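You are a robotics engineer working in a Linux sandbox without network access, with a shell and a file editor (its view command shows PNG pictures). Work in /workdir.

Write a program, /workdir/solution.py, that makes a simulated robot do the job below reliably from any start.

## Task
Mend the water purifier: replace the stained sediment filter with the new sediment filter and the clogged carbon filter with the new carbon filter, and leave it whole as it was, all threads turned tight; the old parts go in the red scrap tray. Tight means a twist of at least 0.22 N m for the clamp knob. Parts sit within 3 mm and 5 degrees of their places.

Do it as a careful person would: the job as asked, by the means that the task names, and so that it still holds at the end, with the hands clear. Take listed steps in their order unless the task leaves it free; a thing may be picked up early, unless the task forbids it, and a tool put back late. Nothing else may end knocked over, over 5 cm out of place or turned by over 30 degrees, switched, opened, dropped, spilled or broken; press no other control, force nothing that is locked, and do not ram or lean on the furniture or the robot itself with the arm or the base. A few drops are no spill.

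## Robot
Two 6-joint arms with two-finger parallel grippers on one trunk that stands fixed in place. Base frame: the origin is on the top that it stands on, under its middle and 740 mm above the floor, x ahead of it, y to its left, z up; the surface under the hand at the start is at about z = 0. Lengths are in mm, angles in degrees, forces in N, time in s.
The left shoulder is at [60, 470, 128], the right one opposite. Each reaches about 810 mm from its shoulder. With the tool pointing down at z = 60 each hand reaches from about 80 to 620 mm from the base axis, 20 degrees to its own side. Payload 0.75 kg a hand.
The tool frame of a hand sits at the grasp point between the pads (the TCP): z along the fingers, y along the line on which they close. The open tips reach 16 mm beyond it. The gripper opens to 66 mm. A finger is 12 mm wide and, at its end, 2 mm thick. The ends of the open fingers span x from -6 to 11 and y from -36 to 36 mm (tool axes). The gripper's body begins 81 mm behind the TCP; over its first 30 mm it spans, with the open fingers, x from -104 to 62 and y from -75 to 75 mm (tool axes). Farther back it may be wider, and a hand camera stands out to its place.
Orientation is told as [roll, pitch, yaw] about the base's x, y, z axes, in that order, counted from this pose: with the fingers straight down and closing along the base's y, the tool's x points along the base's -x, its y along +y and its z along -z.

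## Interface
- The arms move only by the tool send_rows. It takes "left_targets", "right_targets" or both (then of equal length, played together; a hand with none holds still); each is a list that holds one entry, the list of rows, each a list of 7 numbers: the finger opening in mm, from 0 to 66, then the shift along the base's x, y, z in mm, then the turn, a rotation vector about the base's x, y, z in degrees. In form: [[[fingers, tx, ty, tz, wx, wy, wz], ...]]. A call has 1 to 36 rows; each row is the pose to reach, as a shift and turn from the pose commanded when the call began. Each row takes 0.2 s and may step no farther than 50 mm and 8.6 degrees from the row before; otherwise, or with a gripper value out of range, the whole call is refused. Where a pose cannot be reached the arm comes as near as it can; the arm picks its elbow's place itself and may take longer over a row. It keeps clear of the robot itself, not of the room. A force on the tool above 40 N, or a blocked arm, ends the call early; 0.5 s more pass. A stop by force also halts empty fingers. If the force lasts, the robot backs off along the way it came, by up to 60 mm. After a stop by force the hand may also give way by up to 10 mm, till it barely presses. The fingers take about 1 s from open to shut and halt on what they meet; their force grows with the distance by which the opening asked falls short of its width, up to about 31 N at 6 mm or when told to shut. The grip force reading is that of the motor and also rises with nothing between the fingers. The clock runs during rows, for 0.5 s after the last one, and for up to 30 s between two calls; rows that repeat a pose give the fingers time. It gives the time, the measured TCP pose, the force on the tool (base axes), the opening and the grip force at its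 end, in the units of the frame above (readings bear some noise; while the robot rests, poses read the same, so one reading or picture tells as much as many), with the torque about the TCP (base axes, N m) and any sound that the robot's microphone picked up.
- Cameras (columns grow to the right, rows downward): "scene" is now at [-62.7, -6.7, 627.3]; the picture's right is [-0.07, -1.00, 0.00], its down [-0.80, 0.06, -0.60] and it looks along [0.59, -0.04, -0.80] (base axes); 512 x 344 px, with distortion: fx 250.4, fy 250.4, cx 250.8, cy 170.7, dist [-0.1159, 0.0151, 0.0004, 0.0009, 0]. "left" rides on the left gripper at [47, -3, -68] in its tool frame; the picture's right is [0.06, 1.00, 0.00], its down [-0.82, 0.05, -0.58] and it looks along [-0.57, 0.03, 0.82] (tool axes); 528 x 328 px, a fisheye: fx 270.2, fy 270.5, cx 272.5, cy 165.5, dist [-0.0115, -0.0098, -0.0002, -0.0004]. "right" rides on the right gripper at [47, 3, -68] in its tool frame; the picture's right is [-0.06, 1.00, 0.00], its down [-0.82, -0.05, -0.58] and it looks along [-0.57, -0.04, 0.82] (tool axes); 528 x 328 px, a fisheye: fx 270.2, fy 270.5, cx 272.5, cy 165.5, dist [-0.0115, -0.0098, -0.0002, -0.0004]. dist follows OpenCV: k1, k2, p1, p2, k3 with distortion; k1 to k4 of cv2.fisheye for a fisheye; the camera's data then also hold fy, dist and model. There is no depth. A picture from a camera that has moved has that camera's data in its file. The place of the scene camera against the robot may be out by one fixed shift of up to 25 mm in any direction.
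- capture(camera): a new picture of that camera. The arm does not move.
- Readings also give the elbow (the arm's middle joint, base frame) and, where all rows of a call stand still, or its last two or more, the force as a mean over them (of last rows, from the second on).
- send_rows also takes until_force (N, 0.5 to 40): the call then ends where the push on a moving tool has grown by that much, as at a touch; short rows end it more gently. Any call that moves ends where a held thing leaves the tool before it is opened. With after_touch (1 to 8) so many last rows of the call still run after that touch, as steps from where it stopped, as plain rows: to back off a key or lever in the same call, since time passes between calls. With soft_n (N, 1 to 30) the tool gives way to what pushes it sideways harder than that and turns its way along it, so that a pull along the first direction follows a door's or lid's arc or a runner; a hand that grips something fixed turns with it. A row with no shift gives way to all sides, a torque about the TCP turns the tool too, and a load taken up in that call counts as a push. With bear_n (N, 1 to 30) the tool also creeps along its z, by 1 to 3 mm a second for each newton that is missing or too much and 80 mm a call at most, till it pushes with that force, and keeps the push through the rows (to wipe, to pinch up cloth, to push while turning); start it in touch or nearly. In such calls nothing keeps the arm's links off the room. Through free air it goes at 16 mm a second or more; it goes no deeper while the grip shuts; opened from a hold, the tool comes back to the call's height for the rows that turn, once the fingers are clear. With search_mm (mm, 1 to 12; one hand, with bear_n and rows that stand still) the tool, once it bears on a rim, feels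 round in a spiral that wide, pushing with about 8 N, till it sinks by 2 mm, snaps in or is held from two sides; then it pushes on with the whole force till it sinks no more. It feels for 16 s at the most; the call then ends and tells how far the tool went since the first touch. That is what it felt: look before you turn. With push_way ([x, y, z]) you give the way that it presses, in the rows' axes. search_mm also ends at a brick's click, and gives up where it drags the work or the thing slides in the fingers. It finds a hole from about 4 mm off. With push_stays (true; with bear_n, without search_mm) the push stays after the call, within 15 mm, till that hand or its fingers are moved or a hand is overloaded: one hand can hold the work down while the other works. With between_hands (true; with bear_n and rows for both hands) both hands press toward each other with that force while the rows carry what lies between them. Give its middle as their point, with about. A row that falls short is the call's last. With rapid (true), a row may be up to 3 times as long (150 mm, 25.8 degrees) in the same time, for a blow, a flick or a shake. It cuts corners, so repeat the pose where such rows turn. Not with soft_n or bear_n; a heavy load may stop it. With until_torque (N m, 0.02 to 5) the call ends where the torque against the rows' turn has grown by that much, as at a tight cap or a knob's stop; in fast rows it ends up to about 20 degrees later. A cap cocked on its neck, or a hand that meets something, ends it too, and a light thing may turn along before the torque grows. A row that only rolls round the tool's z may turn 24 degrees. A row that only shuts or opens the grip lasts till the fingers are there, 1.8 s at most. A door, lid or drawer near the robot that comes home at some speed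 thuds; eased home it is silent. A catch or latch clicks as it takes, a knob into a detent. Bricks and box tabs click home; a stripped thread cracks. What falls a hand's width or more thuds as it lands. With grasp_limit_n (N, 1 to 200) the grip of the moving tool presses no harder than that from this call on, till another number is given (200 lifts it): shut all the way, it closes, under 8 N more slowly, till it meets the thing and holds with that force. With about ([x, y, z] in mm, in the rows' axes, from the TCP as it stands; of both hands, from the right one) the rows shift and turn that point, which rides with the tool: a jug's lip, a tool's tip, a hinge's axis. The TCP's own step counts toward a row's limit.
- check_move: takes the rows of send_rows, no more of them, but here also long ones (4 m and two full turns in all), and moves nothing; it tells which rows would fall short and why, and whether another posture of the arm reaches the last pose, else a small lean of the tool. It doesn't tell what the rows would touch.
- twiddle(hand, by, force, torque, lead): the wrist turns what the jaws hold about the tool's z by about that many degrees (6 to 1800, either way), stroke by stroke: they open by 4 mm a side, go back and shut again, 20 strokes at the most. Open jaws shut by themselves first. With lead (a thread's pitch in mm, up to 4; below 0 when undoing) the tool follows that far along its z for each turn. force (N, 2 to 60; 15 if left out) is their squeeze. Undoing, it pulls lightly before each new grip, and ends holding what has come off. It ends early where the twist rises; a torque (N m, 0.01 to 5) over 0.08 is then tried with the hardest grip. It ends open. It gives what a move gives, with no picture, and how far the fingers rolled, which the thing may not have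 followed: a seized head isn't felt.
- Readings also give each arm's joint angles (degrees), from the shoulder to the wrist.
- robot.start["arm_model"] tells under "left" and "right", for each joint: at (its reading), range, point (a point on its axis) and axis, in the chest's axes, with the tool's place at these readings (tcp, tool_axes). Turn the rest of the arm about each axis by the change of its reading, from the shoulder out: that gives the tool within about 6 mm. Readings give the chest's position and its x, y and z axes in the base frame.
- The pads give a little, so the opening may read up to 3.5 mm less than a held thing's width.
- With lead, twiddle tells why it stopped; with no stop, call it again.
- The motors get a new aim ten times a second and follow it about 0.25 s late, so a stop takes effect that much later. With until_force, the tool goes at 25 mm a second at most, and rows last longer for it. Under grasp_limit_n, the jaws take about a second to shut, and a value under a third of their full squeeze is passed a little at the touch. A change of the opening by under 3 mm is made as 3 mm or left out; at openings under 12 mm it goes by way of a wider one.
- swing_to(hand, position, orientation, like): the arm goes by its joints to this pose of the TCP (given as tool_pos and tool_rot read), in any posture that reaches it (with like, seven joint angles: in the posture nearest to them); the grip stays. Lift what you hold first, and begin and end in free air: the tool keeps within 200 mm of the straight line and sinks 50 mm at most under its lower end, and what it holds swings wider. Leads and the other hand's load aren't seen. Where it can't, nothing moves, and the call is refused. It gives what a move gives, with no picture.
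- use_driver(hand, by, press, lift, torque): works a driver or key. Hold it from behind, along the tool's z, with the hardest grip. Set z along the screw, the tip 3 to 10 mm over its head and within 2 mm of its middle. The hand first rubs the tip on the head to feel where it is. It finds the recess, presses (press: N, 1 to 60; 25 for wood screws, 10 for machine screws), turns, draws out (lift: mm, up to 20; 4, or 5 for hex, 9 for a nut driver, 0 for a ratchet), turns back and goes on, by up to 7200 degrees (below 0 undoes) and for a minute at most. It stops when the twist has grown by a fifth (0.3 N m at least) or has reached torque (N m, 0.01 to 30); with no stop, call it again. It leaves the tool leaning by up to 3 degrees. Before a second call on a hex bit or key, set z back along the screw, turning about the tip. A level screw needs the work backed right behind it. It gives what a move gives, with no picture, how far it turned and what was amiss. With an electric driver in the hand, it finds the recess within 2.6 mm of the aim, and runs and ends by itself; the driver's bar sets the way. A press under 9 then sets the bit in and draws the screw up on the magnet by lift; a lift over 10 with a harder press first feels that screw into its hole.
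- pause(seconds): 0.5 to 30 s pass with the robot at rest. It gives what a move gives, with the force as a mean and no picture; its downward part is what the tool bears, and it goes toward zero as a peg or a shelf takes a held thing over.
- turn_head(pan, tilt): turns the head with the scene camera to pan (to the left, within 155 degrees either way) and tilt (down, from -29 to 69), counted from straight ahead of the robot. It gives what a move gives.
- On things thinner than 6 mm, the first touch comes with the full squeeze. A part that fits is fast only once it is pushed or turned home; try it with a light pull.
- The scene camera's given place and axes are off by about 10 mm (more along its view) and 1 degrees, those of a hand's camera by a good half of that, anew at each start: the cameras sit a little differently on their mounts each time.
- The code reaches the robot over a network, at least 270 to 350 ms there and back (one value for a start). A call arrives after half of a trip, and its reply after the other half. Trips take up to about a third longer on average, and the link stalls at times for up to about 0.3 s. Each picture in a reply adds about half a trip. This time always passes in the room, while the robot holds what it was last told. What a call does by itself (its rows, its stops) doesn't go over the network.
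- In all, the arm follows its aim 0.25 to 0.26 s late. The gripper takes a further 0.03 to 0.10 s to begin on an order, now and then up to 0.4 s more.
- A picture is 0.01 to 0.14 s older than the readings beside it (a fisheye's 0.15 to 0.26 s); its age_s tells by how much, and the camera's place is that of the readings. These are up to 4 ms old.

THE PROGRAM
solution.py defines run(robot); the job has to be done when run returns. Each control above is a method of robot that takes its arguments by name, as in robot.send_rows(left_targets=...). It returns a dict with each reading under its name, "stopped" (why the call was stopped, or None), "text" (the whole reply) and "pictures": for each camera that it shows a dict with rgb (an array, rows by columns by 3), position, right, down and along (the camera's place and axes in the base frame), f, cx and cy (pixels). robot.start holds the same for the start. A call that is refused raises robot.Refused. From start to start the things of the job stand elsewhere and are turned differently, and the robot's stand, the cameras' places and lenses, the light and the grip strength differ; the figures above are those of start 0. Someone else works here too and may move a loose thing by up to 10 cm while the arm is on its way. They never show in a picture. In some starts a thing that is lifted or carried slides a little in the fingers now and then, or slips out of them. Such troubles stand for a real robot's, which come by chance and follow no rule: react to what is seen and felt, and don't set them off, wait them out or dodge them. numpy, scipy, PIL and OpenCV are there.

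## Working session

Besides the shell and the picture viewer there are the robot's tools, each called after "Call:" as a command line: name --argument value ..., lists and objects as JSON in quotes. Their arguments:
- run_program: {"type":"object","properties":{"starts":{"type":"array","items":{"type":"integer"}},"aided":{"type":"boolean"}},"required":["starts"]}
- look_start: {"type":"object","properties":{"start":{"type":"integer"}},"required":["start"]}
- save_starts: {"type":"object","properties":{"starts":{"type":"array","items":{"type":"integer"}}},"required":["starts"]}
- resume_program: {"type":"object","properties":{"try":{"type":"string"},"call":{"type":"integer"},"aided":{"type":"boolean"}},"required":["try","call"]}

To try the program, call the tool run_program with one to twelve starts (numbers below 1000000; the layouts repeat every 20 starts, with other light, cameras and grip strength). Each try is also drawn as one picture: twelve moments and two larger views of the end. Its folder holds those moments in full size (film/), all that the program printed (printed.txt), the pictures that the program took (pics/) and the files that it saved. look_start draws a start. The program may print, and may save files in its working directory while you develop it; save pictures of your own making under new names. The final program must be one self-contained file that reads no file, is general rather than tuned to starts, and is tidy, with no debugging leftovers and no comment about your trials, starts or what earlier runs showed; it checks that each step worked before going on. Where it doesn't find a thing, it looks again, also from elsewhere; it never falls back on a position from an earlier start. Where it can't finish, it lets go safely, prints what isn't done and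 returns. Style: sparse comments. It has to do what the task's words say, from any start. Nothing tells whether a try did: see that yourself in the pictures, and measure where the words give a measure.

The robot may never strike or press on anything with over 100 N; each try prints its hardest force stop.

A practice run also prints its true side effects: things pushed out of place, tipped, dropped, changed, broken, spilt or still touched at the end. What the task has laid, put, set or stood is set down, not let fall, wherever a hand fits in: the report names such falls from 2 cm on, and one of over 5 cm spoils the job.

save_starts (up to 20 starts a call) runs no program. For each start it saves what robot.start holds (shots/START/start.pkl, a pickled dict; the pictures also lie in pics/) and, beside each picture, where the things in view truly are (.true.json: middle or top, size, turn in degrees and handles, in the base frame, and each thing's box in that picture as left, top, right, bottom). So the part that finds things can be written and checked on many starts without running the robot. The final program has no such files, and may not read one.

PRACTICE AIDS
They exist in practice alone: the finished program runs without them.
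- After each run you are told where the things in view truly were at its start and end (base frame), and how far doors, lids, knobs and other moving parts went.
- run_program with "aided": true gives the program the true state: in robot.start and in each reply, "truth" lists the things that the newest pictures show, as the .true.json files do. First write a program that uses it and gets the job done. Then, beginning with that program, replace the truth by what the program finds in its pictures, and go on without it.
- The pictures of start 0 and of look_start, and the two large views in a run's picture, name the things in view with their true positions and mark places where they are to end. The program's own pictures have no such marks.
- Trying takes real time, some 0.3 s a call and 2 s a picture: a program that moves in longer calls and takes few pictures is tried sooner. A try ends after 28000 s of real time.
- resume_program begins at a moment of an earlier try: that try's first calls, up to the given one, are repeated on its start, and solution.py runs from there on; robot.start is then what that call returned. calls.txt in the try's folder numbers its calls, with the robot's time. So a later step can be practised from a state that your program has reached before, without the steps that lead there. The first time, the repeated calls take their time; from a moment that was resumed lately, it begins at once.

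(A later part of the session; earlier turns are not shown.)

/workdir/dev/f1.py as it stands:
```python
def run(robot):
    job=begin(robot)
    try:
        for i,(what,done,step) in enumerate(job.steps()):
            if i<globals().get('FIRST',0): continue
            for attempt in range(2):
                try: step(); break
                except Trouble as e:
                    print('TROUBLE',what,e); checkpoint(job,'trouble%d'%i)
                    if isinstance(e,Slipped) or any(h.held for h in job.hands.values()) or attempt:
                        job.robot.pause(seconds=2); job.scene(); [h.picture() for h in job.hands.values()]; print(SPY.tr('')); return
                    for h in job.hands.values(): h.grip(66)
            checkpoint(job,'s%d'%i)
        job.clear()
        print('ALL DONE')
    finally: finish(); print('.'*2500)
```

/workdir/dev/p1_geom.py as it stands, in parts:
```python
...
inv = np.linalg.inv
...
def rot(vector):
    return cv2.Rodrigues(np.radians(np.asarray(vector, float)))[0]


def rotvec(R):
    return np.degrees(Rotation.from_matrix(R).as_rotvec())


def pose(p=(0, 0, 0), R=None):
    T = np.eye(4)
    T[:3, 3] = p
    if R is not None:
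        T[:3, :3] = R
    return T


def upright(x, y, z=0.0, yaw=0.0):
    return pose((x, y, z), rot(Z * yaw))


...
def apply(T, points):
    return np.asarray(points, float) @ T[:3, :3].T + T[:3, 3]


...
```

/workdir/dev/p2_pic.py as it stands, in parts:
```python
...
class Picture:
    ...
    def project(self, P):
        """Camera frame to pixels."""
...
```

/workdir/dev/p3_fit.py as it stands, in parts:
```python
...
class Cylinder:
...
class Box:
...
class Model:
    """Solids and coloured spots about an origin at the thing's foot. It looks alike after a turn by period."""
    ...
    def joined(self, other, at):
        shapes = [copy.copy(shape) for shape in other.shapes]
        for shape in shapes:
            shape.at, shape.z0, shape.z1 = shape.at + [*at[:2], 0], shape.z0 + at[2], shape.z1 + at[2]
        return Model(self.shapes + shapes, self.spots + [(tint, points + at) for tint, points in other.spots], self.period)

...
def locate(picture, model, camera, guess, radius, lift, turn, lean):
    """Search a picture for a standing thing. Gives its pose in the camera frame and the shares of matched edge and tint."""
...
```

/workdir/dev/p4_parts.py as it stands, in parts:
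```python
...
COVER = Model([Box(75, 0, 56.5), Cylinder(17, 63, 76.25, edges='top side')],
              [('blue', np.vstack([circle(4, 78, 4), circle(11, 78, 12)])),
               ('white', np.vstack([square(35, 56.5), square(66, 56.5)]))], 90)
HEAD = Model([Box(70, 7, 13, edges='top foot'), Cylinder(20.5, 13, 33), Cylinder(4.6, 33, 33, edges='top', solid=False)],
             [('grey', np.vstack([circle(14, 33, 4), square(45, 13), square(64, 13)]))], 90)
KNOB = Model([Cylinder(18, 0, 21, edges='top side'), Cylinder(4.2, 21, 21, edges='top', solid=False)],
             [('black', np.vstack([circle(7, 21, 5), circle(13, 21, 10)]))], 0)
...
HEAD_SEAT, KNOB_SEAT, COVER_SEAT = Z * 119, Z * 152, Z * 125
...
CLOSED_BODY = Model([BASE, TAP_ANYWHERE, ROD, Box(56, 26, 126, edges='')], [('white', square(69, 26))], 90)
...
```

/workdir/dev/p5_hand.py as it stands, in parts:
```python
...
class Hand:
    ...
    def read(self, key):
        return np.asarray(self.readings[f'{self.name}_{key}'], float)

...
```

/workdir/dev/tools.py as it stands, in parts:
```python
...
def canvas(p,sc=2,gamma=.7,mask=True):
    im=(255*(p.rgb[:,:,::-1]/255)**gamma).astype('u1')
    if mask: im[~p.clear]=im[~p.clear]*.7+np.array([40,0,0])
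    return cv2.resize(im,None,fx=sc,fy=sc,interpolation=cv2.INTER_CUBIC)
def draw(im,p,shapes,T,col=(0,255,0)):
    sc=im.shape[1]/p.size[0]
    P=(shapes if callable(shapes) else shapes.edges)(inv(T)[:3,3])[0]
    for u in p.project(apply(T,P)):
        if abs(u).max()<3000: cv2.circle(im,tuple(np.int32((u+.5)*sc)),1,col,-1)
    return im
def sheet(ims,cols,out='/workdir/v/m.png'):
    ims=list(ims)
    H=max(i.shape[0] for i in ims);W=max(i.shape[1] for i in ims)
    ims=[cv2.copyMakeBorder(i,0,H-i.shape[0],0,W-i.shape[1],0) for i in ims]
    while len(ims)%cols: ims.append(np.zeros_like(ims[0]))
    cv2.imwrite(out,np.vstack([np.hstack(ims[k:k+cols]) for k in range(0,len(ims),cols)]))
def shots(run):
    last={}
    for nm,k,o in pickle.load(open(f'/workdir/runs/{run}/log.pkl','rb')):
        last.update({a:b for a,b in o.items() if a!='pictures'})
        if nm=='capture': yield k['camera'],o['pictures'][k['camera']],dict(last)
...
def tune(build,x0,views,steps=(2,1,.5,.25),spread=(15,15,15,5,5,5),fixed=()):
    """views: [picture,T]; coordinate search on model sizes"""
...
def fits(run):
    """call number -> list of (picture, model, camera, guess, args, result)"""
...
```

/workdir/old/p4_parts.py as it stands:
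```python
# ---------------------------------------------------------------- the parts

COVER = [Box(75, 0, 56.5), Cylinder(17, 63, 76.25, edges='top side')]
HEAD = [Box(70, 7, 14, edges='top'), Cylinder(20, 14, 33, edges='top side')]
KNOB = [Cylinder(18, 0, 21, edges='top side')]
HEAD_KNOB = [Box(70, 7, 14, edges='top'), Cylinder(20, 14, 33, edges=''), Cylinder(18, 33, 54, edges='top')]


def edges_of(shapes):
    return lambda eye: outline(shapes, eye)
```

View /workdir/v/m.png

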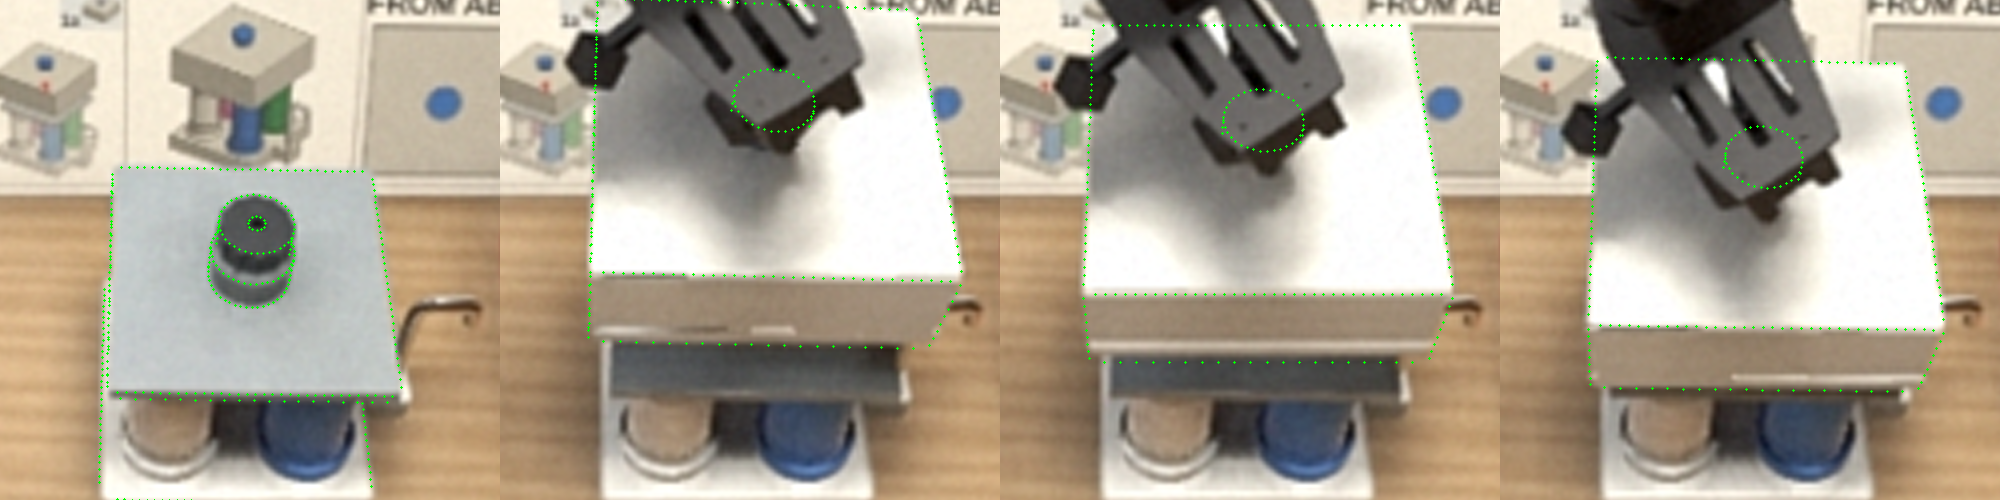

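```bash
cd /workdir; cat > /tmp/k.py <<'E'
exec(open('/workdir/dev/tools.py').read())
def cov(h,z0,z1,r,k0,k1): return Model([Box(h,z0,z1),Cylinder(r,k0,k1,edges='top side')],COVER.spots,90)
views=[]
for s in range(0,20,2):
    st=pickle.load(open(f'/workdir/shots/{s}/start.pkl','rb'))
    tr=json.load(open(glob.glob(f'/workdir/shots/{s}/pics/*scene*.true.json')[0]))
    t={t['name']:t for t in (tr if isinstance(tr,list) else tr['things'])}['purifier cover']
    p=Picture(st['pictures']['scene']); T,q,c=locate(p,COVER,inv(p.pose),upright(*t['centre'][:2],125,t['yaw']),40,25,3,1); views.append([p,T]); print(round(q,2),end=' ')
print(); tune(cov,dict(h=75,z0=0,z1=56.5,r=17,k0=63,k1=76.25),views,steps=(1,.5),fixed=('h','z1','k0'),spread=(15,15,15,1,1,5))
F=fits('029_start17'); V=[[F[n][-1][0],F[n][-1][5][0]] for n in (372,374,376)]
tune(cov,dict(h=75,z0=0,z1=56.5,r=17,k0=63,k1=76.25),V,steps=(1,.5),fixed=('h','z1','k0'))
def hd(h,z0,r): return Model([Box(h,z0,13,edges='top foot'),Cylinder(r,13,33),Cylinder(4.6,33,33,edges='top',solid=False)],HEAD.spots,90)
V=[[F[385][-1][0],F[385][-1][5][0]@pose(HEAD_SEAT)]]
G=fits('027_start13'); V+=[[G[n][-1][0],G[n][-1][5][0]] for n in (276,279)]
p=Picture([s for s in shots('029_start17') if s[0]=='scene'][0][1]); V.append([p,locate(p,HEAD,inv(p.pose),upright(290,-66,112,-90),20,20,3,1)[0]])
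tune(hd,dict(h=70,z0=9,r=20.5),V,steps=(1,.5),fixed=('h',))
ims=[]
for p,T in views[:3]+V[:1]:
    m=COVER if len(ims)<3 else hd(70,9,20.5); sc=5 if len(ims)<3 else 3
    u=(p.project(apply(T,Z*30))*sc).astype(int); im=cv2.copyMakeBorder(draw(canvas(p,sc,1.3),p,m,T),300,300,300,300,0); ims.append(im[u[1]+50:u[1]+550,u[0]+50:u[0]+550])
sheet(ims,4)
E
python3 /tmp/k.py
```

```text
0.9 0.91 0.9 0.91 0.91 0.91 0.93 0.85 0.82 0.84 
1 {'h': 75, 'z0': 4, 'z1': 56.5, 'r': 16, 'k0': 63, 'k1': 79.25} 0.9234
0.5 {'h': 75, 'z0': 4.5, 'z1': 56.5, 'r': 16, 'k0': 63, 'k1': 79.25} 0.9248
1 {'h': 75, 'z0': 1, 'z1': 56.5, 'r': 17, 'k0': 63, 'k1': 77.25} 0.9205
0.5 {'h': 75, 'z0': 1, 'z1': 56.5, 'r': 17, 'k0': 63, 'k1': 77.25} 0.9205
1 {'h': 70, 'z0': 13, 'r': 20.5} 0.8474
0.5 {'h': 70, 'z0': 13, 'r': 21.0} 0.8482
```

View /workdir/v/m.png

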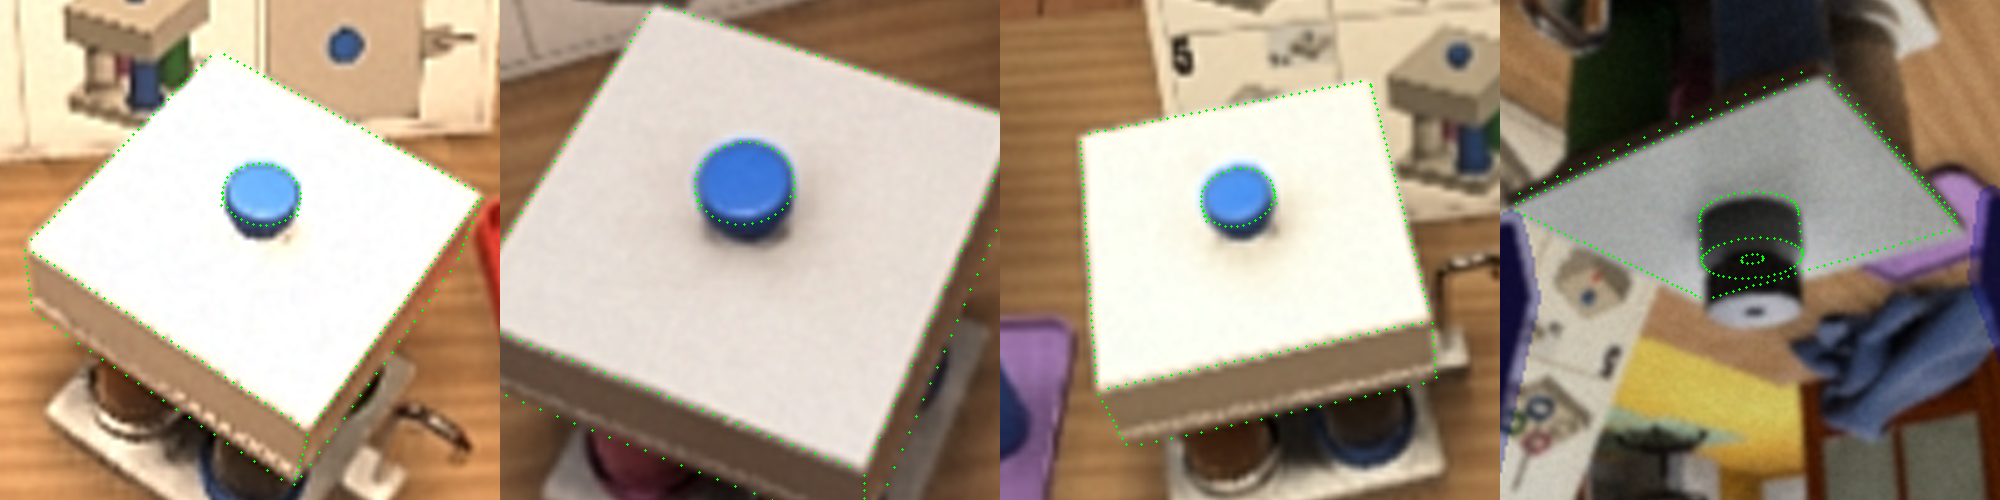

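```bash
cd /workdir; cat > /tmp/k.py <<'E'
exec(open('/workdir/dev/tools.py').read())
S=[s for s in shots('029_start17') if s[0]=='scene']
p=Picture(S[0][1]); cam=inv(p.pose)
for he in ('top','top foot'):
  H=Model([Box(70,7,13,edges=he),*HEAD.shapes[1:]],HEAD.spots,90)
  m=CLOSED_BODY.joined(H,HEAD_SEAT).joined(KNOB,KNOB_SEAT)
  body,s,c=locate(p,m,cam,upright(301,-67,0,-90),40,30,6,1); print(he,s,c,(p.pose@body)[:3,3],rotvec((p.pose@body)[:3,:3]))
  for ce in ('top side foot','top side','top'):
    C=Model([Box(75,0,56.5,edges=ce),COVER.shapes[1]],COVER.spots,90); out=[]
    for _,d,l in S[1:]:
        q=Picture(d); t={x['name']:x for x in l['truth']}['purifier cover']
        guess=inv(cam)@body@pose(Z*(t['centre'][2]-39))
        T,s,c=locate(q,C,cam,guess,25,12,6,2.5); E=inv(body)@T
        out+=['%.2f'%s,(rot(Z*-90.4)@apply(E,Z*39)+[301,-67,0]-t['centre']).round(1),rotvec(E[:3,:3]).round(1)]
    print('  ',ce,*out)
E
python3 /tmp/k.py
```

```text
top 0.8583867772867283 1.0 [288.94 -65.77  -7.76] [  0.07   1.26 -91.33]
   top side foot 0.73 [ 0.6 -0.5 -4.1] [3.7 1.6 0.2] 0.61 [-0.8 -1.6 -9. ] [ 0.6 -2.5 -0.8] 0.71 [ 1.5 -0.3 -4.9] [ 3.2 -0.2 -0.2]
   top side 0.71 [-0.7 -0.4 -3.8] [3.  1.6 0.3] 0.69 [ -2.3  -2.1 -10.8] [-1.6 -2.9 -1.3] 0.67 [-0.1 -0.5 -5.8] [ 1.4 -0.6 -0.4]
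   top 0.70 [-3.1 -0.9 -6.4] [-0.5  0.6 -0.5] 0.72 [ -2.9  -2.  -10.4] [-1.8 -2.9 -1.3] 0.70 [ 0.2 -0.2 -4.4] [ 2.4 -0.3 -0.2]
top foot 0.8215328706212486 1.0 [288.9  -65.8   -7.56] [  0.01   1.25 -91.55]
   top side foot 0.73 [ 0.6 -0.7 -4.3] [3.8 1.6 0.4] 0.60 [-0.8 -1.5 -8.1] [ 1.4 -1.9 -0.3] 0.71 [ 1.5 -0.4 -5.2] [ 3.2 -0.3  0. ]
   top side 0.71 [-0.9 -0.5 -4. ] [2.8 1.7 0.5] 0.65 [-1.3 -1.7 -9. ] [ 0.4 -2.4 -0.6] 0.67 [ 0.2 -0.7 -5.9] [ 1.8 -0.5 -0.2]
   top 0.70 [-3.1 -1.1 -6.8] [-0.5  0.6 -0.3] 0.67 [-1.7 -1.7 -9.1] [ 0.  -2.5 -0.7] 0.70 [-0.  -0.3 -4.7] [ 2.3 -0.2  0. ]
```

```bash
cd /workdir; ls; ls dev runs; cat mk.sh; wc -l dev/p*_*.py dev/dbg.py dev/f1.py; cat dev/p0_head.py dev/p1_geom.py dev/p2_pic.py
```

```text
__pycache__
dev
kin.py
mk.sh
mont.py
old
pics
runs
shots
solution.py
start0
v
dev:
a1.py
a10.py
a11.py
a12.py
a13.py
a14.py
a2.py
a3.py
a4.py
a5.py
a6.py
a7.py
a8.py
a9.py
calls.py
cam.py
dbg.py
e1.py
e10.py
e11.py
e12.py
e13.py
e14.py
e15.py
e16.py
e17.py
e18.py
e19.py
e2.py
e20.py
e3.py
e4.py
e5.py
e6.py
e7.py
e8.py
e9.py
f1.py
lib0.py
ov.py
p0_head.py
p1_geom.py
p2_pic.py
p3_fit.py
p4_parts.py
p5_hand.py
p6_job.py
p7_steps.py
pr.sh
sub.py
tools.py
trace.py
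zoom.py

runs:
002_start1
003_start0
004_start0
005_start6
006_start6
007_start6
008_start0
008_start6
009_start1
010_start0
011_start1
012_start14
013_start14
014_start14
015_start14
016_start14
016_start16
016_start2
016_start5
017_start16
017_start2
017_start36
018_start14
018_start5
019_start14
020_start14
021_start14
022_start14
023_start14
024_start14
025_start14
026_start3
026_start4
026_start7
026_start8
027_start10
027_start11
027_start12
027_start13
027_start15
027_start17
027_start18
027_start9
028_start17
029_start17
#!/bin/bash
# mk.sh script [run checkpoint-name]
cd /workdir; cat dev/p[0-9]_*.py dev/dbg.py > solution.py
if [ -n "$2" ]; then f=$(ls runs/$2/ck_$3_*.pkl | tail -1); n=${f##*_}; n=${n%.pkl}; echo "CALL0=$n" >> solution.py; echo "STATE='$(base64 -w0 $f)'" >> solution.py; echo "resume runs/$2 call $n"; fi
cat dev/$1.py >> solution.py; python3 -m py_compile solution.py
   15 dev/p0_head.py
  112 dev/p1_geom.py
  114 dev/p2_pic.py
  281 dev/p3_fit.py
   60 dev/p4_parts.py
  234 dev/p5_hand.py
  262 dev/p6_job.py
  307 dev/p7_steps.py
   88 dev/dbg.py
   16 dev/f1.py
 1489 total
"""Replace the sediment and carbon filters of the water purifier.

Poses are 4 x 4 matrices in mm; angles are in degrees. The arms' readings are too coarse for this
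job, so every part is measured in the hand's camera by fitting its outline to the picture.
"""
import copy
import functools
import itertools

import cv2
import numpy as np
from scipy import ndimage
from scipy.optimize import least_squares
from scipy.spatial.transform import Rotation

# ---------------------------------------------------------------- geometry

X, Y, Z = np.eye(3)
DOWN = np.diag([-1.0, 1.0, -1.0])
SHOULDER = {'left': np.array([60.0, 470.0, 128.0]), 'right': np.array([60.0, -470.0, 128.0])}
OTHER = {'left': 'right', 'right': 'left'}
WRIST_TO_TCP = 199.7
ARM_SPAN = 605.9
WORK_AREA = np.array([-30.0, -480]), np.array([570.0, 480])
inv = np.linalg.inv
norm = np.linalg.norm


def rot(vector):
    return cv2.Rodrigues(np.radians(np.asarray(vector, float)))[0]


def rotvec(R):
    return np.degrees(Rotation.from_matrix(R).as_rotvec())


def pose(p=(0, 0, 0), R=None):
    T = np.eye(4)
    T[:3, 3] = p
    if R is not None:
        T[:3, :3] = R
    return T


def upright(x, y, z=0.0, yaw=0.0):
    return pose((x, y, z), rot(Z * yaw))


def shifted(T, by):
    return pose(by) @ T


def apply(T, points):
    return np.asarray(points, float) @ T[:3, :3].T + T[:3, 3]


def unit(v):
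    return v / (norm(v, axis=-1, keepdims=True) + 1e-12)


def wrap(angle, period=360.0):
    return (angle + period / 2) % period - period / 2


def heading(v):
    return np.degrees(np.arctan2(v[1], v[0]))


def yaw_of(T):
    return heading(T[:3, 0])


def lean_of(T):
    return np.degrees(np.arccos(np.clip(T[2, 2], -1, 1)))


def align(a, b):
    """The smallest rotation that takes direction a to direction b."""
    axis = np.cross(a, b)
    return rot(unit(axis) * np.degrees(np.arctan2(norm(axis), np.dot(a, b))))


def bearing(hand, p):
    return heading(np.asarray(p)[:2] - SHOULDER[hand][:2])


def pointing(yaw, tilt=0.0):
    """Fingers down, their tips swung forward by tilt along the heading yaw."""
    return rot(Z * yaw) @ rot(-Y * tilt) @ DOWN


def slack(hand, T):
    """How far the wrist is from the arm's full stretch at this tool pose."""
    return ARM_SPAN - norm(T[:3, 3] - T[:3, 2] * WRIST_TO_TCP - SHOULDER[hand])


def joints(hand, T):
    """The six joint angles of a tool pose, elbow up."""
    wrist = T[:3, 3] - T[:3, 2] * WRIST_TO_TCP - SHOULDER[hand]
    upper, crank = np.hypot(59.6, 300), np.degrees(np.arctan2(59.6, 300))
    bend = np.arccos(np.clip((wrist @ wrist - upper ** 2 - 300 ** 2) / (600 * upper), -1, 1))
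    raised = np.arctan2(norm(wrist[:2]), wrist[2]) - np.arctan2(300 * np.sin(bend), upper + 300 * np.cos(bend))
    forearm = rot(Z * heading(wrist)) @ rot(Y * np.degrees(raised + bend))
    return np.array([heading(wrist), np.degrees(raised) - crank, np.degrees(bend) + crank,
                     *Rotation.from_matrix(forearm.T @ T[:3, :3]).as_euler('ZYZ', degrees=True)])


def tool_at(hand, q):
    upper = rot(Z * q[0]) @ rot(Y * q[1])
    forearm = upper @ rot(Y * q[2])
    R = forearm @ rot(Z * q[3]) @ rot(Y * q[4]) @ rot(Z * q[5])
    return pose(SHOULDER[hand] + upper @ [59.6, 0, 300] + forearm[:, 2] * 300 + R[:, 2] * WRIST_TO_TCP, R)


def spin_of(hand, T):
    """The tool's turn about the vertical, counted from the arm's own plane."""
    flat = align(T[:3, 2], -Z) @ T[:3, :3]
    return wrap(heading(-flat[:, 0]) - bearing(hand, T[:3, 3] - T[:3, 2] * WRIST_TO_TCP))


def between(hand, A, B, share):
    """A pose on the straight way from A to B that keeps the wrist within its range."""
    p, z = A[:3, 3] + (B[:3, 3] - A[:3, 3]) * share, unit(A[:3, 2] + (B[:3, 2] - A[:3, 2]) * share)
    first, last = (bearing(hand, T[:3, 3] - T[:3, 2] * WRIST_TO_TCP) + spin_of(hand, T) for T in (A, B))
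    return pose(p, align(-Z, z) @ pointing(first + (last - first) * share))


# ---------------------------------------------------------------- pictures

# Hue and its tolerance, then the ranges of saturation and of brightness.
TINTS = {'blue': (214, 14, 0.3, 1, 0.12, 1), 'red': (2, 9, 0.33, 1, 0.2, 1), 'purple': (282, 25, 0.17, 0.5, 0.25, 1),
         'green': (132, 25, 0.25, 1, 0.08, 1), 'pink': (322, 22, 0.14, 0.7, 0.2, 1), 'brown': (27, 12, 0.3, 1, 0.08, 1),
         'white': (0, 180, 0, 0.2, 0.5, 1), 'grey': (0, 180, 0, 0.22, 0.14, 0.9), 'black': (0, 180, 0, 0.35, 0, 0.6)}


class Picture:
    def __init__(self, data):
        self.rgb = data['rgb'].astype(np.float32)
        self.smooth = cv2.GaussianBlur(self.rgb, (0, 0), 0.8)
        self.focal = np.array([data['f'], data['fy']])
        self.centre = np.array([data['cx'], data['cy']])
        self.dist = np.asarray(data['dist'], float)
        self.fisheye = data['model'] == 'fisheye'
        u, _, vt = np.linalg.svd(np.array([data['right'], data['down'], data['along']]).T)
        self.pose = pose(data['position'], u @ vt)
        self.size = self.rgb.shape[1::-1]
        cols, rows = np.meshgrid(np.arange(self.size[0]), np.arange(self.size[1]))
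        radius = np.hypot(cols - self.centre[0], rows - self.centre[1])
        self.clear = (cols > 2) & (rows > 2) & (cols < self.size[0] - 3) & (rows < self.size[1] - 3)
        if self.fisheye:
            self.clear &= radius < 268

    def project(self, P):
        """Camera frame to pixels."""
        k = self.dist
        if self.fisheye:
            r = np.hypot(P[..., 0], P[..., 1]) + 1e-9
            angle = np.arctan2(r, P[..., 2])
            t = np.minimum(angle, 1.4) ** 2
            gain = angle * (1 + t * (k[0] + t * (k[1] + t * (k[2] + t * k[3])))) / r
        else:
            depth = np.maximum(P[..., 2], 1.0)
            t = np.minimum((P[..., 0] ** 2 + P[..., 1] ** 2) / depth ** 2, 3.0)
            gain = (1 + t * (k[0] + t * (k[1] + t * k[4]))) / depth
        return P[..., :2] * gain[..., None] * self.focal + self.centre

    def rays(self, pixels):
        """Pixels to unit directions in the camera frame."""
        xy = (np.asarray(pixels, float) - self.centre) / self.focal
        seen = norm(xy, axis=-1) + 1e-9
        k = self.dist if self.fisheye else self.dist[[0, 1, 4, 4]] * [1, 1, 1, 0]
        r = seen
        for _ in range(12):
            t = r * r
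            r = seen / (1 + t * (k[0] + t * (k[1] + t * (k[2] + t * k[3]))))
        angle = r if self.fisheye else np.arctan(r)
        return np.concatenate([xy * (np.sin(angle) / seen)[..., None], np.cos(angle)[..., None]], -1)

    def shows(self, uv):
        cols = np.clip(np.rint(uv[..., 0]).astype(int), 0, self.size[0] - 1)
        rows = np.clip(np.rint(uv[..., 1]).astype(int), 0, self.size[1] - 1)
        return self.clear[rows, cols]

    def colours(self, uv):
        flat = np.asarray(uv, np.float32).reshape(len(uv), -1, 2)
        found = cv2.remap(self.smooth, flat, None, cv2.INTER_LINEAR, borderMode=cv2.BORDER_REPLICATE)
        return found.reshape(*np.shape(uv)[:-1], 3)

    def outline(self, points, tangents):
        """Pixels and picture normals of edge points given in the camera frame."""
        uv = self.project(points)
        along = unit(self.project(points + 0.2 * tangents) - uv)
        return uv, along[:, ::-1] * [1, -1]

    def crossings(self, uv, normals, reach, sign=0):
        """Offsets and strengths (0 to 1) of the picture's edges along each normal."""
        steps = np.arange(-reach - 1, reach + 1.01, 0.5)
        line = uv[:, None] + steps[:, None] * normals[:, None]
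        aside = normals[:, None, ::-1] * [1.5, -1.5]
        profile = (self.colours(line) + self.colours(line + aside) + self.colours(line - aside)) / 3
        change = profile[:, 2:] - profile[:, :-2]
        slope = norm(change, axis=-1)
        slope[np.reshape(sign, (-1, 1)) * change.sum(-1) < 0] = 0
        before, at, after = slope[:, :-2], slope[:, 1:-1], slope[:, 2:]
        peak = (at >= before) & (at > after) & self.shows(line[:, 2:-2])
        offsets = steps[2:-2] + 0.25 * (before - after) / np.minimum(before - 2 * at + after, -1e-6) * peak
        contrast = np.maximum(at - 1.5, 0) / (profile[:, 2:-2].mean(-1) + 30)
        return offsets, peak * contrast / (contrast + 0.08)

    def tints(self):
        """How well each pixel matches each tint, from 0 to 1."""
        hue, saturation, value = cv2.split(cv2.cvtColor(self.smooth / 255, cv2.COLOR_RGB2HSV))
        saturation = saturation * np.minimum(value / 0.15, 1)
        beyond = [np.max([(np.abs(wrap(hue - middle)) - tolerance) / 10, (pale - saturation) / 0.08,
                          (saturation - deep) / 0.08, (dark - value) / 0.1, (value - bright) / 0.12], 0)
                  for middle, tolerance, pale, deep, dark, bright in TINTS.values()]
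        return np.where(self.clear, np.clip(1 - np.array(beyond), 0, 1), 0.35)

    def sample(self, maps, layers, points):
        """Values of stacked maps at points given in the camera frame."""
        uv = np.rint(self.project(points.astype(np.float32))).astype(int)
        return maps[layers, np.clip(uv[..., 1], 0, self.size[1] - 1), np.clip(uv[..., 0], 0, self.size[0] - 1)]

    def edge_maps(self):
        """Nearness to an edge, for each of eight directions of its normal."""
        soft = cv2.GaussianBlur(self.rgb, (0, 0), 1.2)
        dx, dy = (cv2.Sobel(soft, cv2.CV_32F, i, 1 - i, scale=1 / 8) for i in (1, 0))
        light = soft.mean(-1) + 30
        maps = []
        for a in np.arange(8) * np.pi / 8:
            across = norm(dx * np.cos(a) + dy * np.sin(a), axis=-1)
            along = norm(dy * np.cos(a) - dx * np.sin(a), axis=-1)
            contrast = (np.maximum(across - 1.5 * along - 1.0, 0) / light).astype(np.float32)
            strength = contrast / (contrast + 0.06) * self.clear
            strength = cv2.GaussianBlur(cv2.dilate(strength, np.ones((3, 3))), (0, 0), 1.5)
            maps.append(np.where(self.clear, strength, 0.2))
        return np.array(maps, np.float32)
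```

```bash
cd /workdir; cat dev/p3_fit.py dev/p4_parts.py
```

```text
# ---------------------------------------------------------------- outline fitting

def line(a, b, spacing):
    a, b = np.asarray(a, float), np.asarray(b, float)
    n = max(2, int(norm(b - a) / spacing))
    return a + (b - a) * ((np.arange(n) + 0.5) / n)[:, None], np.tile(unit(b - a), (n, 1))


class Cylinder:
    def __init__(self, radius, z0, z1, at=(0, 0), edges='top side foot', solid=True):
        self.radius, self.z0, self.z1, self.edges, self.solid = radius, z0, z1, edges, solid
        self.at = np.array([*at, 0.0])

    def rim(self, z, n=24):
        a = np.arange(n) * 2 * np.pi / n
        out = np.stack([np.cos(a), np.sin(a), 0 * a], 1)
        return self.at + self.radius * out + Z * z, np.cross(Z, out)

    def corners(self):
        return np.vstack([self.rim(self.z0)[0], self.rim(self.z1)[0]])

    def gap(self, points):
        return norm((points - self.at)[..., :2], axis=-1) - self.radius

    def outline(self, eye):
        n = int(max(12, 2.2 * self.radius))
        parts = [self.rim(z, n) for z, name in ((self.z1, 'top'), (self.z0, 'foot')) if name in self.edges]
        toward = eye - self.at
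        distance = norm(toward[:2])
        if 'back' in self.edges:
            points, tangents = self.rim(self.z1, n)
            away = ((points - self.at) * (eye - points))[:, :2].sum(1) < 0
            parts.append((points[away], tangents[away]))
        if 'side' in self.edges and distance > self.radius + 2:
            for side in (1, -1):
                a = np.arctan2(toward[1], toward[0]) + side * np.arccos(self.radius / distance)
                p = self.at + self.radius * np.array([np.cos(a), np.sin(a), 0])
                parts.append(line(p + Z * self.z0, p + Z * self.z1, 4.0))
        return parts

    def crossing(self, points, rays):
        p, d = (points - self.at)[:, :2], rays[:, :2]
        a, b = (d * d).sum(1) + 1e-9, (p * d).sum(1)
        root = np.sqrt(np.maximum(b * b - a * ((p * p).sum(1) - (self.radius - 0.3) ** 2), 0))
        return (-b - root) / a, (-b + root) / a


class Box:
    def __init__(self, half, z0, z1, at=(0, 0), edges='top side foot', solid=True, chamfer=3.0):
        self.half, self.z0, self.z1, self.edges, self.solid = np.ones(2) * half, z0, z1, edges, solid
        self.at, self.chamfer = np.array([*at, 0.0]), chamfer

    @property
    def plan(self):
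        return self.at + np.array([[1, 1, 0], [-1, 1, 0], [-1, -1, 0], [1, -1, 0]]) * [*self.half, 0]

    def corners(self):
        return np.array([a + (b - a) * s + Z * z for a, b in zip(self.plan, np.roll(self.plan, 1, 0))
                         for s in np.arange(0, 1, 0.1) for z in (self.z0, self.z1)])

    def gap(self, points):
        return norm(np.maximum(np.abs((points - self.at)[..., :2]) - self.half, 0), axis=-1)

    def outline(self, eye):
        parts = []
        for a, b in zip(self.plan, np.roll(self.plan, -1, 0)):
            cut = unit(b - a) * self.chamfer
            for z, name in ((self.z1, 'top'), (self.z0, 'foot')):
                if name in self.edges:
                    parts.append(line(a + cut + Z * z, b - cut + Z * z, 4.0 if name == 'top' else 7.0))
            if 'side' in self.edges:
                parts.append(line(a + Z * self.z0, a + Z * self.z1, 6.0))
        return parts

    def crossing(self, points, rays):
        p, d = (points - self.at)[:, :2], rays[:, :2] + 1e-9
        a, b = (0.3 - self.half - p) / d, (self.half - 0.3 - p) / d
        return np.minimum(a, b).max(1), np.maximum(a, b).min(1)


class Model:
    """Solids and coloured spots about an origin at the thing's foot. It looks alike after a turn by period."""

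    def __init__(self, shapes, spots, period):
        self.shapes, self.spots, self.period = shapes, spots, period
        corners = np.vstack([shape.corners() for shape in shapes])
        self.radius, self.height = norm(corners[:, :2], axis=1).max(), corners[:, 2].max()

    def joined(self, other, at):
        shapes = [copy.copy(shape) for shape in other.shapes]
        for shape in shapes:
            shape.at, shape.z0, shape.z1 = shape.at + [*at[:2], 0], shape.z0 + at[2], shape.z1 + at[2]
        return Model(self.shapes + shapes, self.spots + [(tint, points + at) for tint, points in other.spots], self.period)

    def visible(self, points, eye):
        rays = eye - points + 1e-9
        seen = np.ones(len(points), bool)
        for shape in self.shapes:
            if shape.solid:
                first, last = shape.crossing(points, rays)
                low, high = np.sort([(z - points[:, 2]) / rays[:, 2] for z in (shape.z0 + 0.3, shape.z1 - 0.3)], 0)
                seen &= np.maximum(np.maximum(first, low), 0) >= np.minimum(np.minimum(last, high), 1)
        return seen

    def edges(self, eye):
        """Points and tangents of the edges that can be seen from eye."""
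        points, tangents = (np.vstack(column) for column in zip(*(e for shape in self.shapes for e in shape.outline(eye))))
        seen = self.visible(points, eye)
        return points[seen], tangents[seen]

    def dots(self, eye):
        """The spots that can be seen from eye, and for each the index of its tint."""
        points = np.vstack([points for _, points in self.spots])
        tints = np.concatenate([[list(TINTS).index(tint)] * len(points) for tint, points in self.spots])
        seen = self.visible(points, eye)
        return points[seen], tints[seen]


def hide(picture, polygon, margin=3):
    mask = np.zeros(picture.clear.shape, np.uint8)
    corners = [np.rint(np.clip(polygon, -2000, 2000)).astype(np.int32)]
    cv2.fillPoly(mask, corners, 1)
    cv2.polylines(mask, corners, True, 1, 2 * margin)
    picture.clear = picture.clear & (mask == 0)


def hide_shapes(picture, shapes, T, margin=3):
    for shape in shapes:
        uv = picture.project(apply(T, shape.corners())).astype(np.float32)
        hide(picture, cv2.convexHull(uv)[:, 0], margin)


def nudged(T, step):
    return T @ pose(step[:3], rot(step[3:]))


def difference(A, B):
    D = inv(A) @ B
    return np.concatenate([D[:3, 3], rotvec(D[:3, :3])])


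def refine(picture, edges, T, prior, spread, reaches=(7, 4, 2.5, 2), sign=0):
    """Pull the pose T (camera frame) onto the picture's edges. Gives it, its share of matched edge and their count."""
    weight = 1 / np.asarray(spread, float) ** 2
    for reach in reaches:
        points, tangents = edges(inv(T)[:3, 3])
        uv, normals = picture.outline(apply(T, points), tangents @ T[:3, :3].T)
        shown = picture.shows(uv)
        if shown.sum() < 8:
            return T, 0.0, 0
        points, uv, normals = points[shown], uv[shown], normals[shown]
        offsets, strengths = picture.crossings(uv, normals, reach, sign)
        index = np.arange(len(uv))
        for width in (reach * 0.7, reach * 0.45, reach * 0.3):
            moved = ((picture.project(apply(T, points)) - uv) * normals).sum(1)
            slopes = np.stack([((picture.project(apply(nudged(T, step), points)) - uv) * normals).sum(1) - moved
                               for step in np.eye(6) * 0.05], 1) / 0.05
            gaps = offsets - moved[:, None]
            votes = strengths / (1 + (gaps / width) ** 2)
            best = votes.argmax(1)
            gap, strength = gaps[index, best], strengths[index, best]
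            trust = strength / (1 + (gap / width) ** 2) ** 2 / max(width, 1.0) ** 2
            T = nudged(T, np.linalg.solve(slopes.T @ (slopes * trust[:, None]) + np.diag(weight),
                                          slopes.T @ (trust * gap) - weight * difference(prior, T)))
    matched = np.minimum(strength / 0.45, 1) * np.exp(-0.5 * (gap / 1.0) ** 2)
    return T, matched.mean(), len(matched)


def slide(picture, edges, T, window, keep):
    """The best shifts of the outline across the picture, as (score, pose)."""
    points, tangents = edges(inv(T)[:3, 3])
    placed = apply(T, points)
    uv, normals = picture.outline(placed, tangents @ T[:3, :3].T)
    near = (placed[:, 2] > 0) & (np.abs(uv - np.divide(picture.size, 2)) < np.divide(picture.size, 2) + window).all(1)
    if near.sum() < 8:
        return []
    uv, normals = uv[near], normals[near]
    way = np.rint(np.arctan2(normals[:, 1], normals[:, 0]) / np.pi * 8).astype(int) % 8
    steps = np.arange(-window, window + 1, 2)
    cols, rows = (np.clip(np.rint(uv[:, i, None] + steps).astype(int), 0, picture.size[i] - 1) for i in (0, 1))
    score = (picture.edge_maps[way[:, None, None], rows[:, :, None], cols[:, None, :]] - 0.2).sum(0) / np.sqrt(len(uv))
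    peaks = np.argwhere(score == ndimage.maximum_filter(score, 5))
    middle = np.median(uv, 0)
    found = []
    for r, c in sorted(peaks, key=lambda rc: -score[tuple(rc)])[:keep]:
        turn = align(picture.rays(middle), picture.rays(middle + steps[[c, r]]))
        found.append((score[r, c], pose(R=turn) @ T))
    return found


def steps(limit, step):
    n = int(np.ceil(limit / step - 0.3))
    return np.linspace(-limit, limit, 2 * n + 1) if n > 0 else np.zeros(1)


def sweep(picture, model, camera, guess, radius, lift, turn, keep, edges=True):
    """Try level poses on a grid round the guess. Gives the best few as (score, pose)."""
    eye = inv(camera)[:3, 3]
    grain = (3 if edges else 6) * norm(apply(guess, Z * model.height) - eye) / picture.focal[0]
    across = steps(radius, grain)
    shifts = np.stack(np.meshgrid(across, across, steps(lift, 2 * grain), indexing='ij'), -1)
    places = guess[:2, 3] + shifts[..., :2]
    inside = ((places > WORK_AREA[0]) & (places < WORK_AREA[1])).all(-1)
    offsets = (shifts @ camera[:3, :3].T)[..., None, :]
    yaws = steps(min(turn, model.period / 2), np.degrees(grain / model.radius) * (1.5 if edges else 2.5))
    scores = []
    for yaw in yaws:
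        T = camera @ guess @ pose(R=rot(Z * yaw))
        points, tints = model.dots(inv(T)[:3, 3])
        thin = slice(None, None, len(points) // 50 + 1)
        score = 0.5 * picture.sample(picture.tints, tints[thin], apply(T, points[thin]) + offsets).mean(-1)
        if edges:
            points, tangents = model.edges(inv(T)[:3, 3])
            uv, normals = picture.outline(apply(T, points), tangents @ T[:3, :3].T)
            near = np.flatnonzero((np.abs(uv - picture.centre) < picture.centre + 40).all(1))
            near = near[::len(near) // 130 + 1]
            ways = np.rint(np.arctan2(normals[near, 1], normals[near, 0]) / np.pi * 8).astype(int) % 8
            score += picture.sample(picture.edge_maps, ways, apply(T, points[near]) + offsets).sum(-1) / max(len(near), 30)
        score *= inside
        scores.append(ndimage.gaussian_filter(score, 0 if edges else 1))
    scores = np.array(scores)
    peaks = np.argwhere(scores == ndimage.maximum_filter(scores, 5))
    return [(scores[tuple(i)], shifted(guess, shifts[tuple(i[1:])]) @ pose(R=rot(Z * yaws[i[0]])))
            for i in peaks[np.argsort(-scores[tuple(peaks.T)])[:keep]]]


def tint_share(picture, model, T):
    points, tints = model.dots(inv(T)[:3, 3])
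    shown = picture.shows(picture.project(apply(T, points)))
    return picture.sample(picture.tints, tints[shown], apply(T, points[shown])).mean() if shown.sum() > 2 else 0.0


def locate(picture, model, camera, guess, radius, lift, turn, lean):
    """Search a picture for a standing thing. Gives its pose in the camera frame and the shares of matched edge and tint."""
    guesses = [guess]
    near = 25 * norm(apply(camera @ guess, Z * model.height)) / picture.focal[0]
    if radius > near:
        guesses = [T for _, T in sweep(picture, model, camera, guess, radius, 0, turn, 3, edges=False)] + guesses
    starts = [start for T in guesses for start in sweep(picture, model, camera, T, min(radius, near), lift, turn, 2)]
    spread = [15, 15, lift + 1, lean, lean, 5 if model.period else 0.01]
    fits = []
    for _, T in sorted(starts, key=lambda start: -start[0])[:4]:
        T, share, count = refine(picture, model.edges, camera @ T, camera @ T, spread, reaches=(5, 3.5, 2.5, 2))
        fits.append((T, share * min(count / 30, 1), tint_share(picture, model, T)))
    return max(fits, key=lambda fit: fit[1] + 0.5 * fit[2])


TIP_NEAR, TIP_FAR = np.array([8.69, 0.1, 16.08]), np.array([-1.49, -0.04, 15.91])
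FINGER_INSIDE, FINGER_OUTSIDE = np.array([-0.364, 0.101, -1]), np.array([0.18, 0.509, -1])


def finger_outline(opening):
    parts = [line(TIP_NEAR + 20 * FINGER_OUTSIDE, TIP_NEAR + 1.5 * FINGER_OUTSIDE, 1.5),
             line(TIP_NEAR - X, TIP_FAR + X, 1.0),
             line(TIP_FAR + 1.5 * FINGER_INSIDE, TIP_FAR + 45 * FINGER_INSIDE, 2.5)]
    points, tangents = (np.vstack(column) for column in zip(*parts))
    points = points + Y * opening / 2
    return np.vstack([points, points * [1, -1, 1]]), np.vstack([tangents, tangents * [-1, 1, -1]])


def hide_fingers(picture, tool, opening):
    knuckle = TIP_NEAR + 19 * FINGER_OUTSIDE
    path = [knuckle + Y * 250, knuckle + Y * 60, knuckle, TIP_NEAR, TIP_FAR, TIP_FAR + 80 * FINGER_INSIDE]
    points = np.vstack([np.linspace(a, b, 8) for a, b in zip(path, path[1:])]) + Y * opening / 2
    for side in (1, -1):
        uv = picture.project(apply(tool, points * [1, side, 1]))
        border = picture.centre[0] + side * 400
        hide(picture, np.vstack([uv, [uv[-1, 0], 400], [border, 400], [border, uv[0, 1]]]))


def find_fingers(picture, nominal, opening):
    """The tool's true pose in its camera's frame, from the fingers' outline."""
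    edges = lambda eye: finger_outline(opening)
    nominal = nominal @ pose(X * 2.7)
    guesses = [shifted(nominal, Z * depth) for depth in (-14, -7, 0, 7, 14)]
    starts = sorted((s for guess in guesses for s in slide(picture, edges, guess, 36, 2)), key=lambda s: -s[0])
    fits = [refine(picture, edges, pose(T[:3, 3], nominal[:3, :3]), nominal, [5, 5, 7, 0.3, 0.3, 0.4], sign=-1)
            for _, T in starts[:4]]
    return max(fits, key=lambda fit: fit[1])[:2]


# ---------------------------------------------------------------- the parts

def circle(radius, z, n=8):
    return Cylinder(radius, z, z).rim(z, n)[0]


def square(half, z):
    return np.array([[x, y, z] for x in (-half, 0, half) for y in (-half, 0, half) if x or y], float)


def filter_model(tint):
    spots = np.vstack([circle(5, 100, 4), circle(12, 100), *(circle(22, z, 5) for z in (35, 60))])
    return Model([Cylinder(22, 0, 96, edges='side foot back'), Cylinder(19.25, 96, 100, edges='top'),
                  *(Cylinder(22, z, z, edges='top', solid=False) for z in (74, 86))], [(tint, spots)], 0)


def tray_model(tint, height):
    spots = np.vstack([square(30, 4), square(58, 4), Box(70, 0, height - 3).corners()[1::2]])
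    return Model([Box(75, 0, height, edges='top', solid=False, chamfer=16)], [(tint, spots)], 90)


COVER = Model([Box(75, 0, 56.5), Cylinder(17, 63, 76.25, edges='top side')],
              [('blue', np.vstack([circle(4, 78, 4), circle(11, 78, 12)])),
               ('white', np.vstack([square(35, 56.5), square(66, 56.5)]))], 90)
HEAD = Model([Box(70, 7, 13, edges='top foot'), Cylinder(20.5, 13, 33), Cylinder(4.6, 33, 33, edges='top', solid=False)],
             [('grey', np.vstack([circle(14, 33, 4), square(45, 13), square(64, 13)]))], 90)
KNOB = Model([Cylinder(18, 0, 21, edges='top side'), Cylinder(4.2, 21, 21, edges='top', solid=False)],
             [('black', np.vstack([circle(7, 21, 5), circle(13, 21, 10)]))], 0)

SOCKETS = {'sediment': np.array([-38.0, -38, 26]), 'carbon': np.array([38.0, -38, 26]),
           'membrane': np.array([38.0, 38, 26]), 'mineral': np.array([-38.0, 38, 26])}
HEAD_SEAT, KNOB_SEAT, COVER_SEAT = Z * 119, Z * 152, Z * 125
PITCH, THREAD, SWEEP, TWIST = 1.25, 7.5, 330.0, 0.3
BASE = Box(74.5, 0, 26, edges='top', chamfer=8)
TAP, TAP_ANYWHERE = Box((32, 14), 0, 125, (100, 0), '', False), Cylinder(131, 0, 125, (0, 0), '', False)
ROD = Cylinder(4, 26, 164.5, edges='top side')
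CLOSED_BODY = Model([BASE, TAP_ANYWHERE, ROD, Box(56, 26, 126, edges='')], [('white', square(69, 26))], 90)
STRIPPED_BODY = Model([*CLOSED_BODY.shapes[:3], *(Cylinder(22, 26, 126, at[:2], 'top') for at in SOCKETS.values())],
                      CLOSED_BODY.spots, 90)
OPEN_BODY = Model([BASE, TAP, ROD, *(Cylinder(27.75, 26, 37.5, at[:2], edges='top') for at in SOCKETS.values())],
                  [('white', square(69, 26))], 360)
OPEN_BODY = OPEN_BODY.joined(filter_model('green'), SOCKETS['membrane']).joined(filter_model('pink'), SOCKETS['mineral'])

ROBOT = [Cylinder(55, 0, 700), *(Cylinder(100, 0, 700, at[:2]) for at in SHOULDER.values())]


class Thing:
    """Something loose. The pads take it at the height contact, where it is about width across."""

    def __init__(self, name, own, contact=0.0, width=0.0):
        self.name, self.own, self.contact, self.width = name, own, contact, width
        self.pose = upright(300, 0)
        self.parts = {}
        self.views = {}

    @property
    def model(self):
        return functools.reduce(lambda model, part: model.joined(part.own, self.parts[part][:3, 3]), self.parts, self.own)
```

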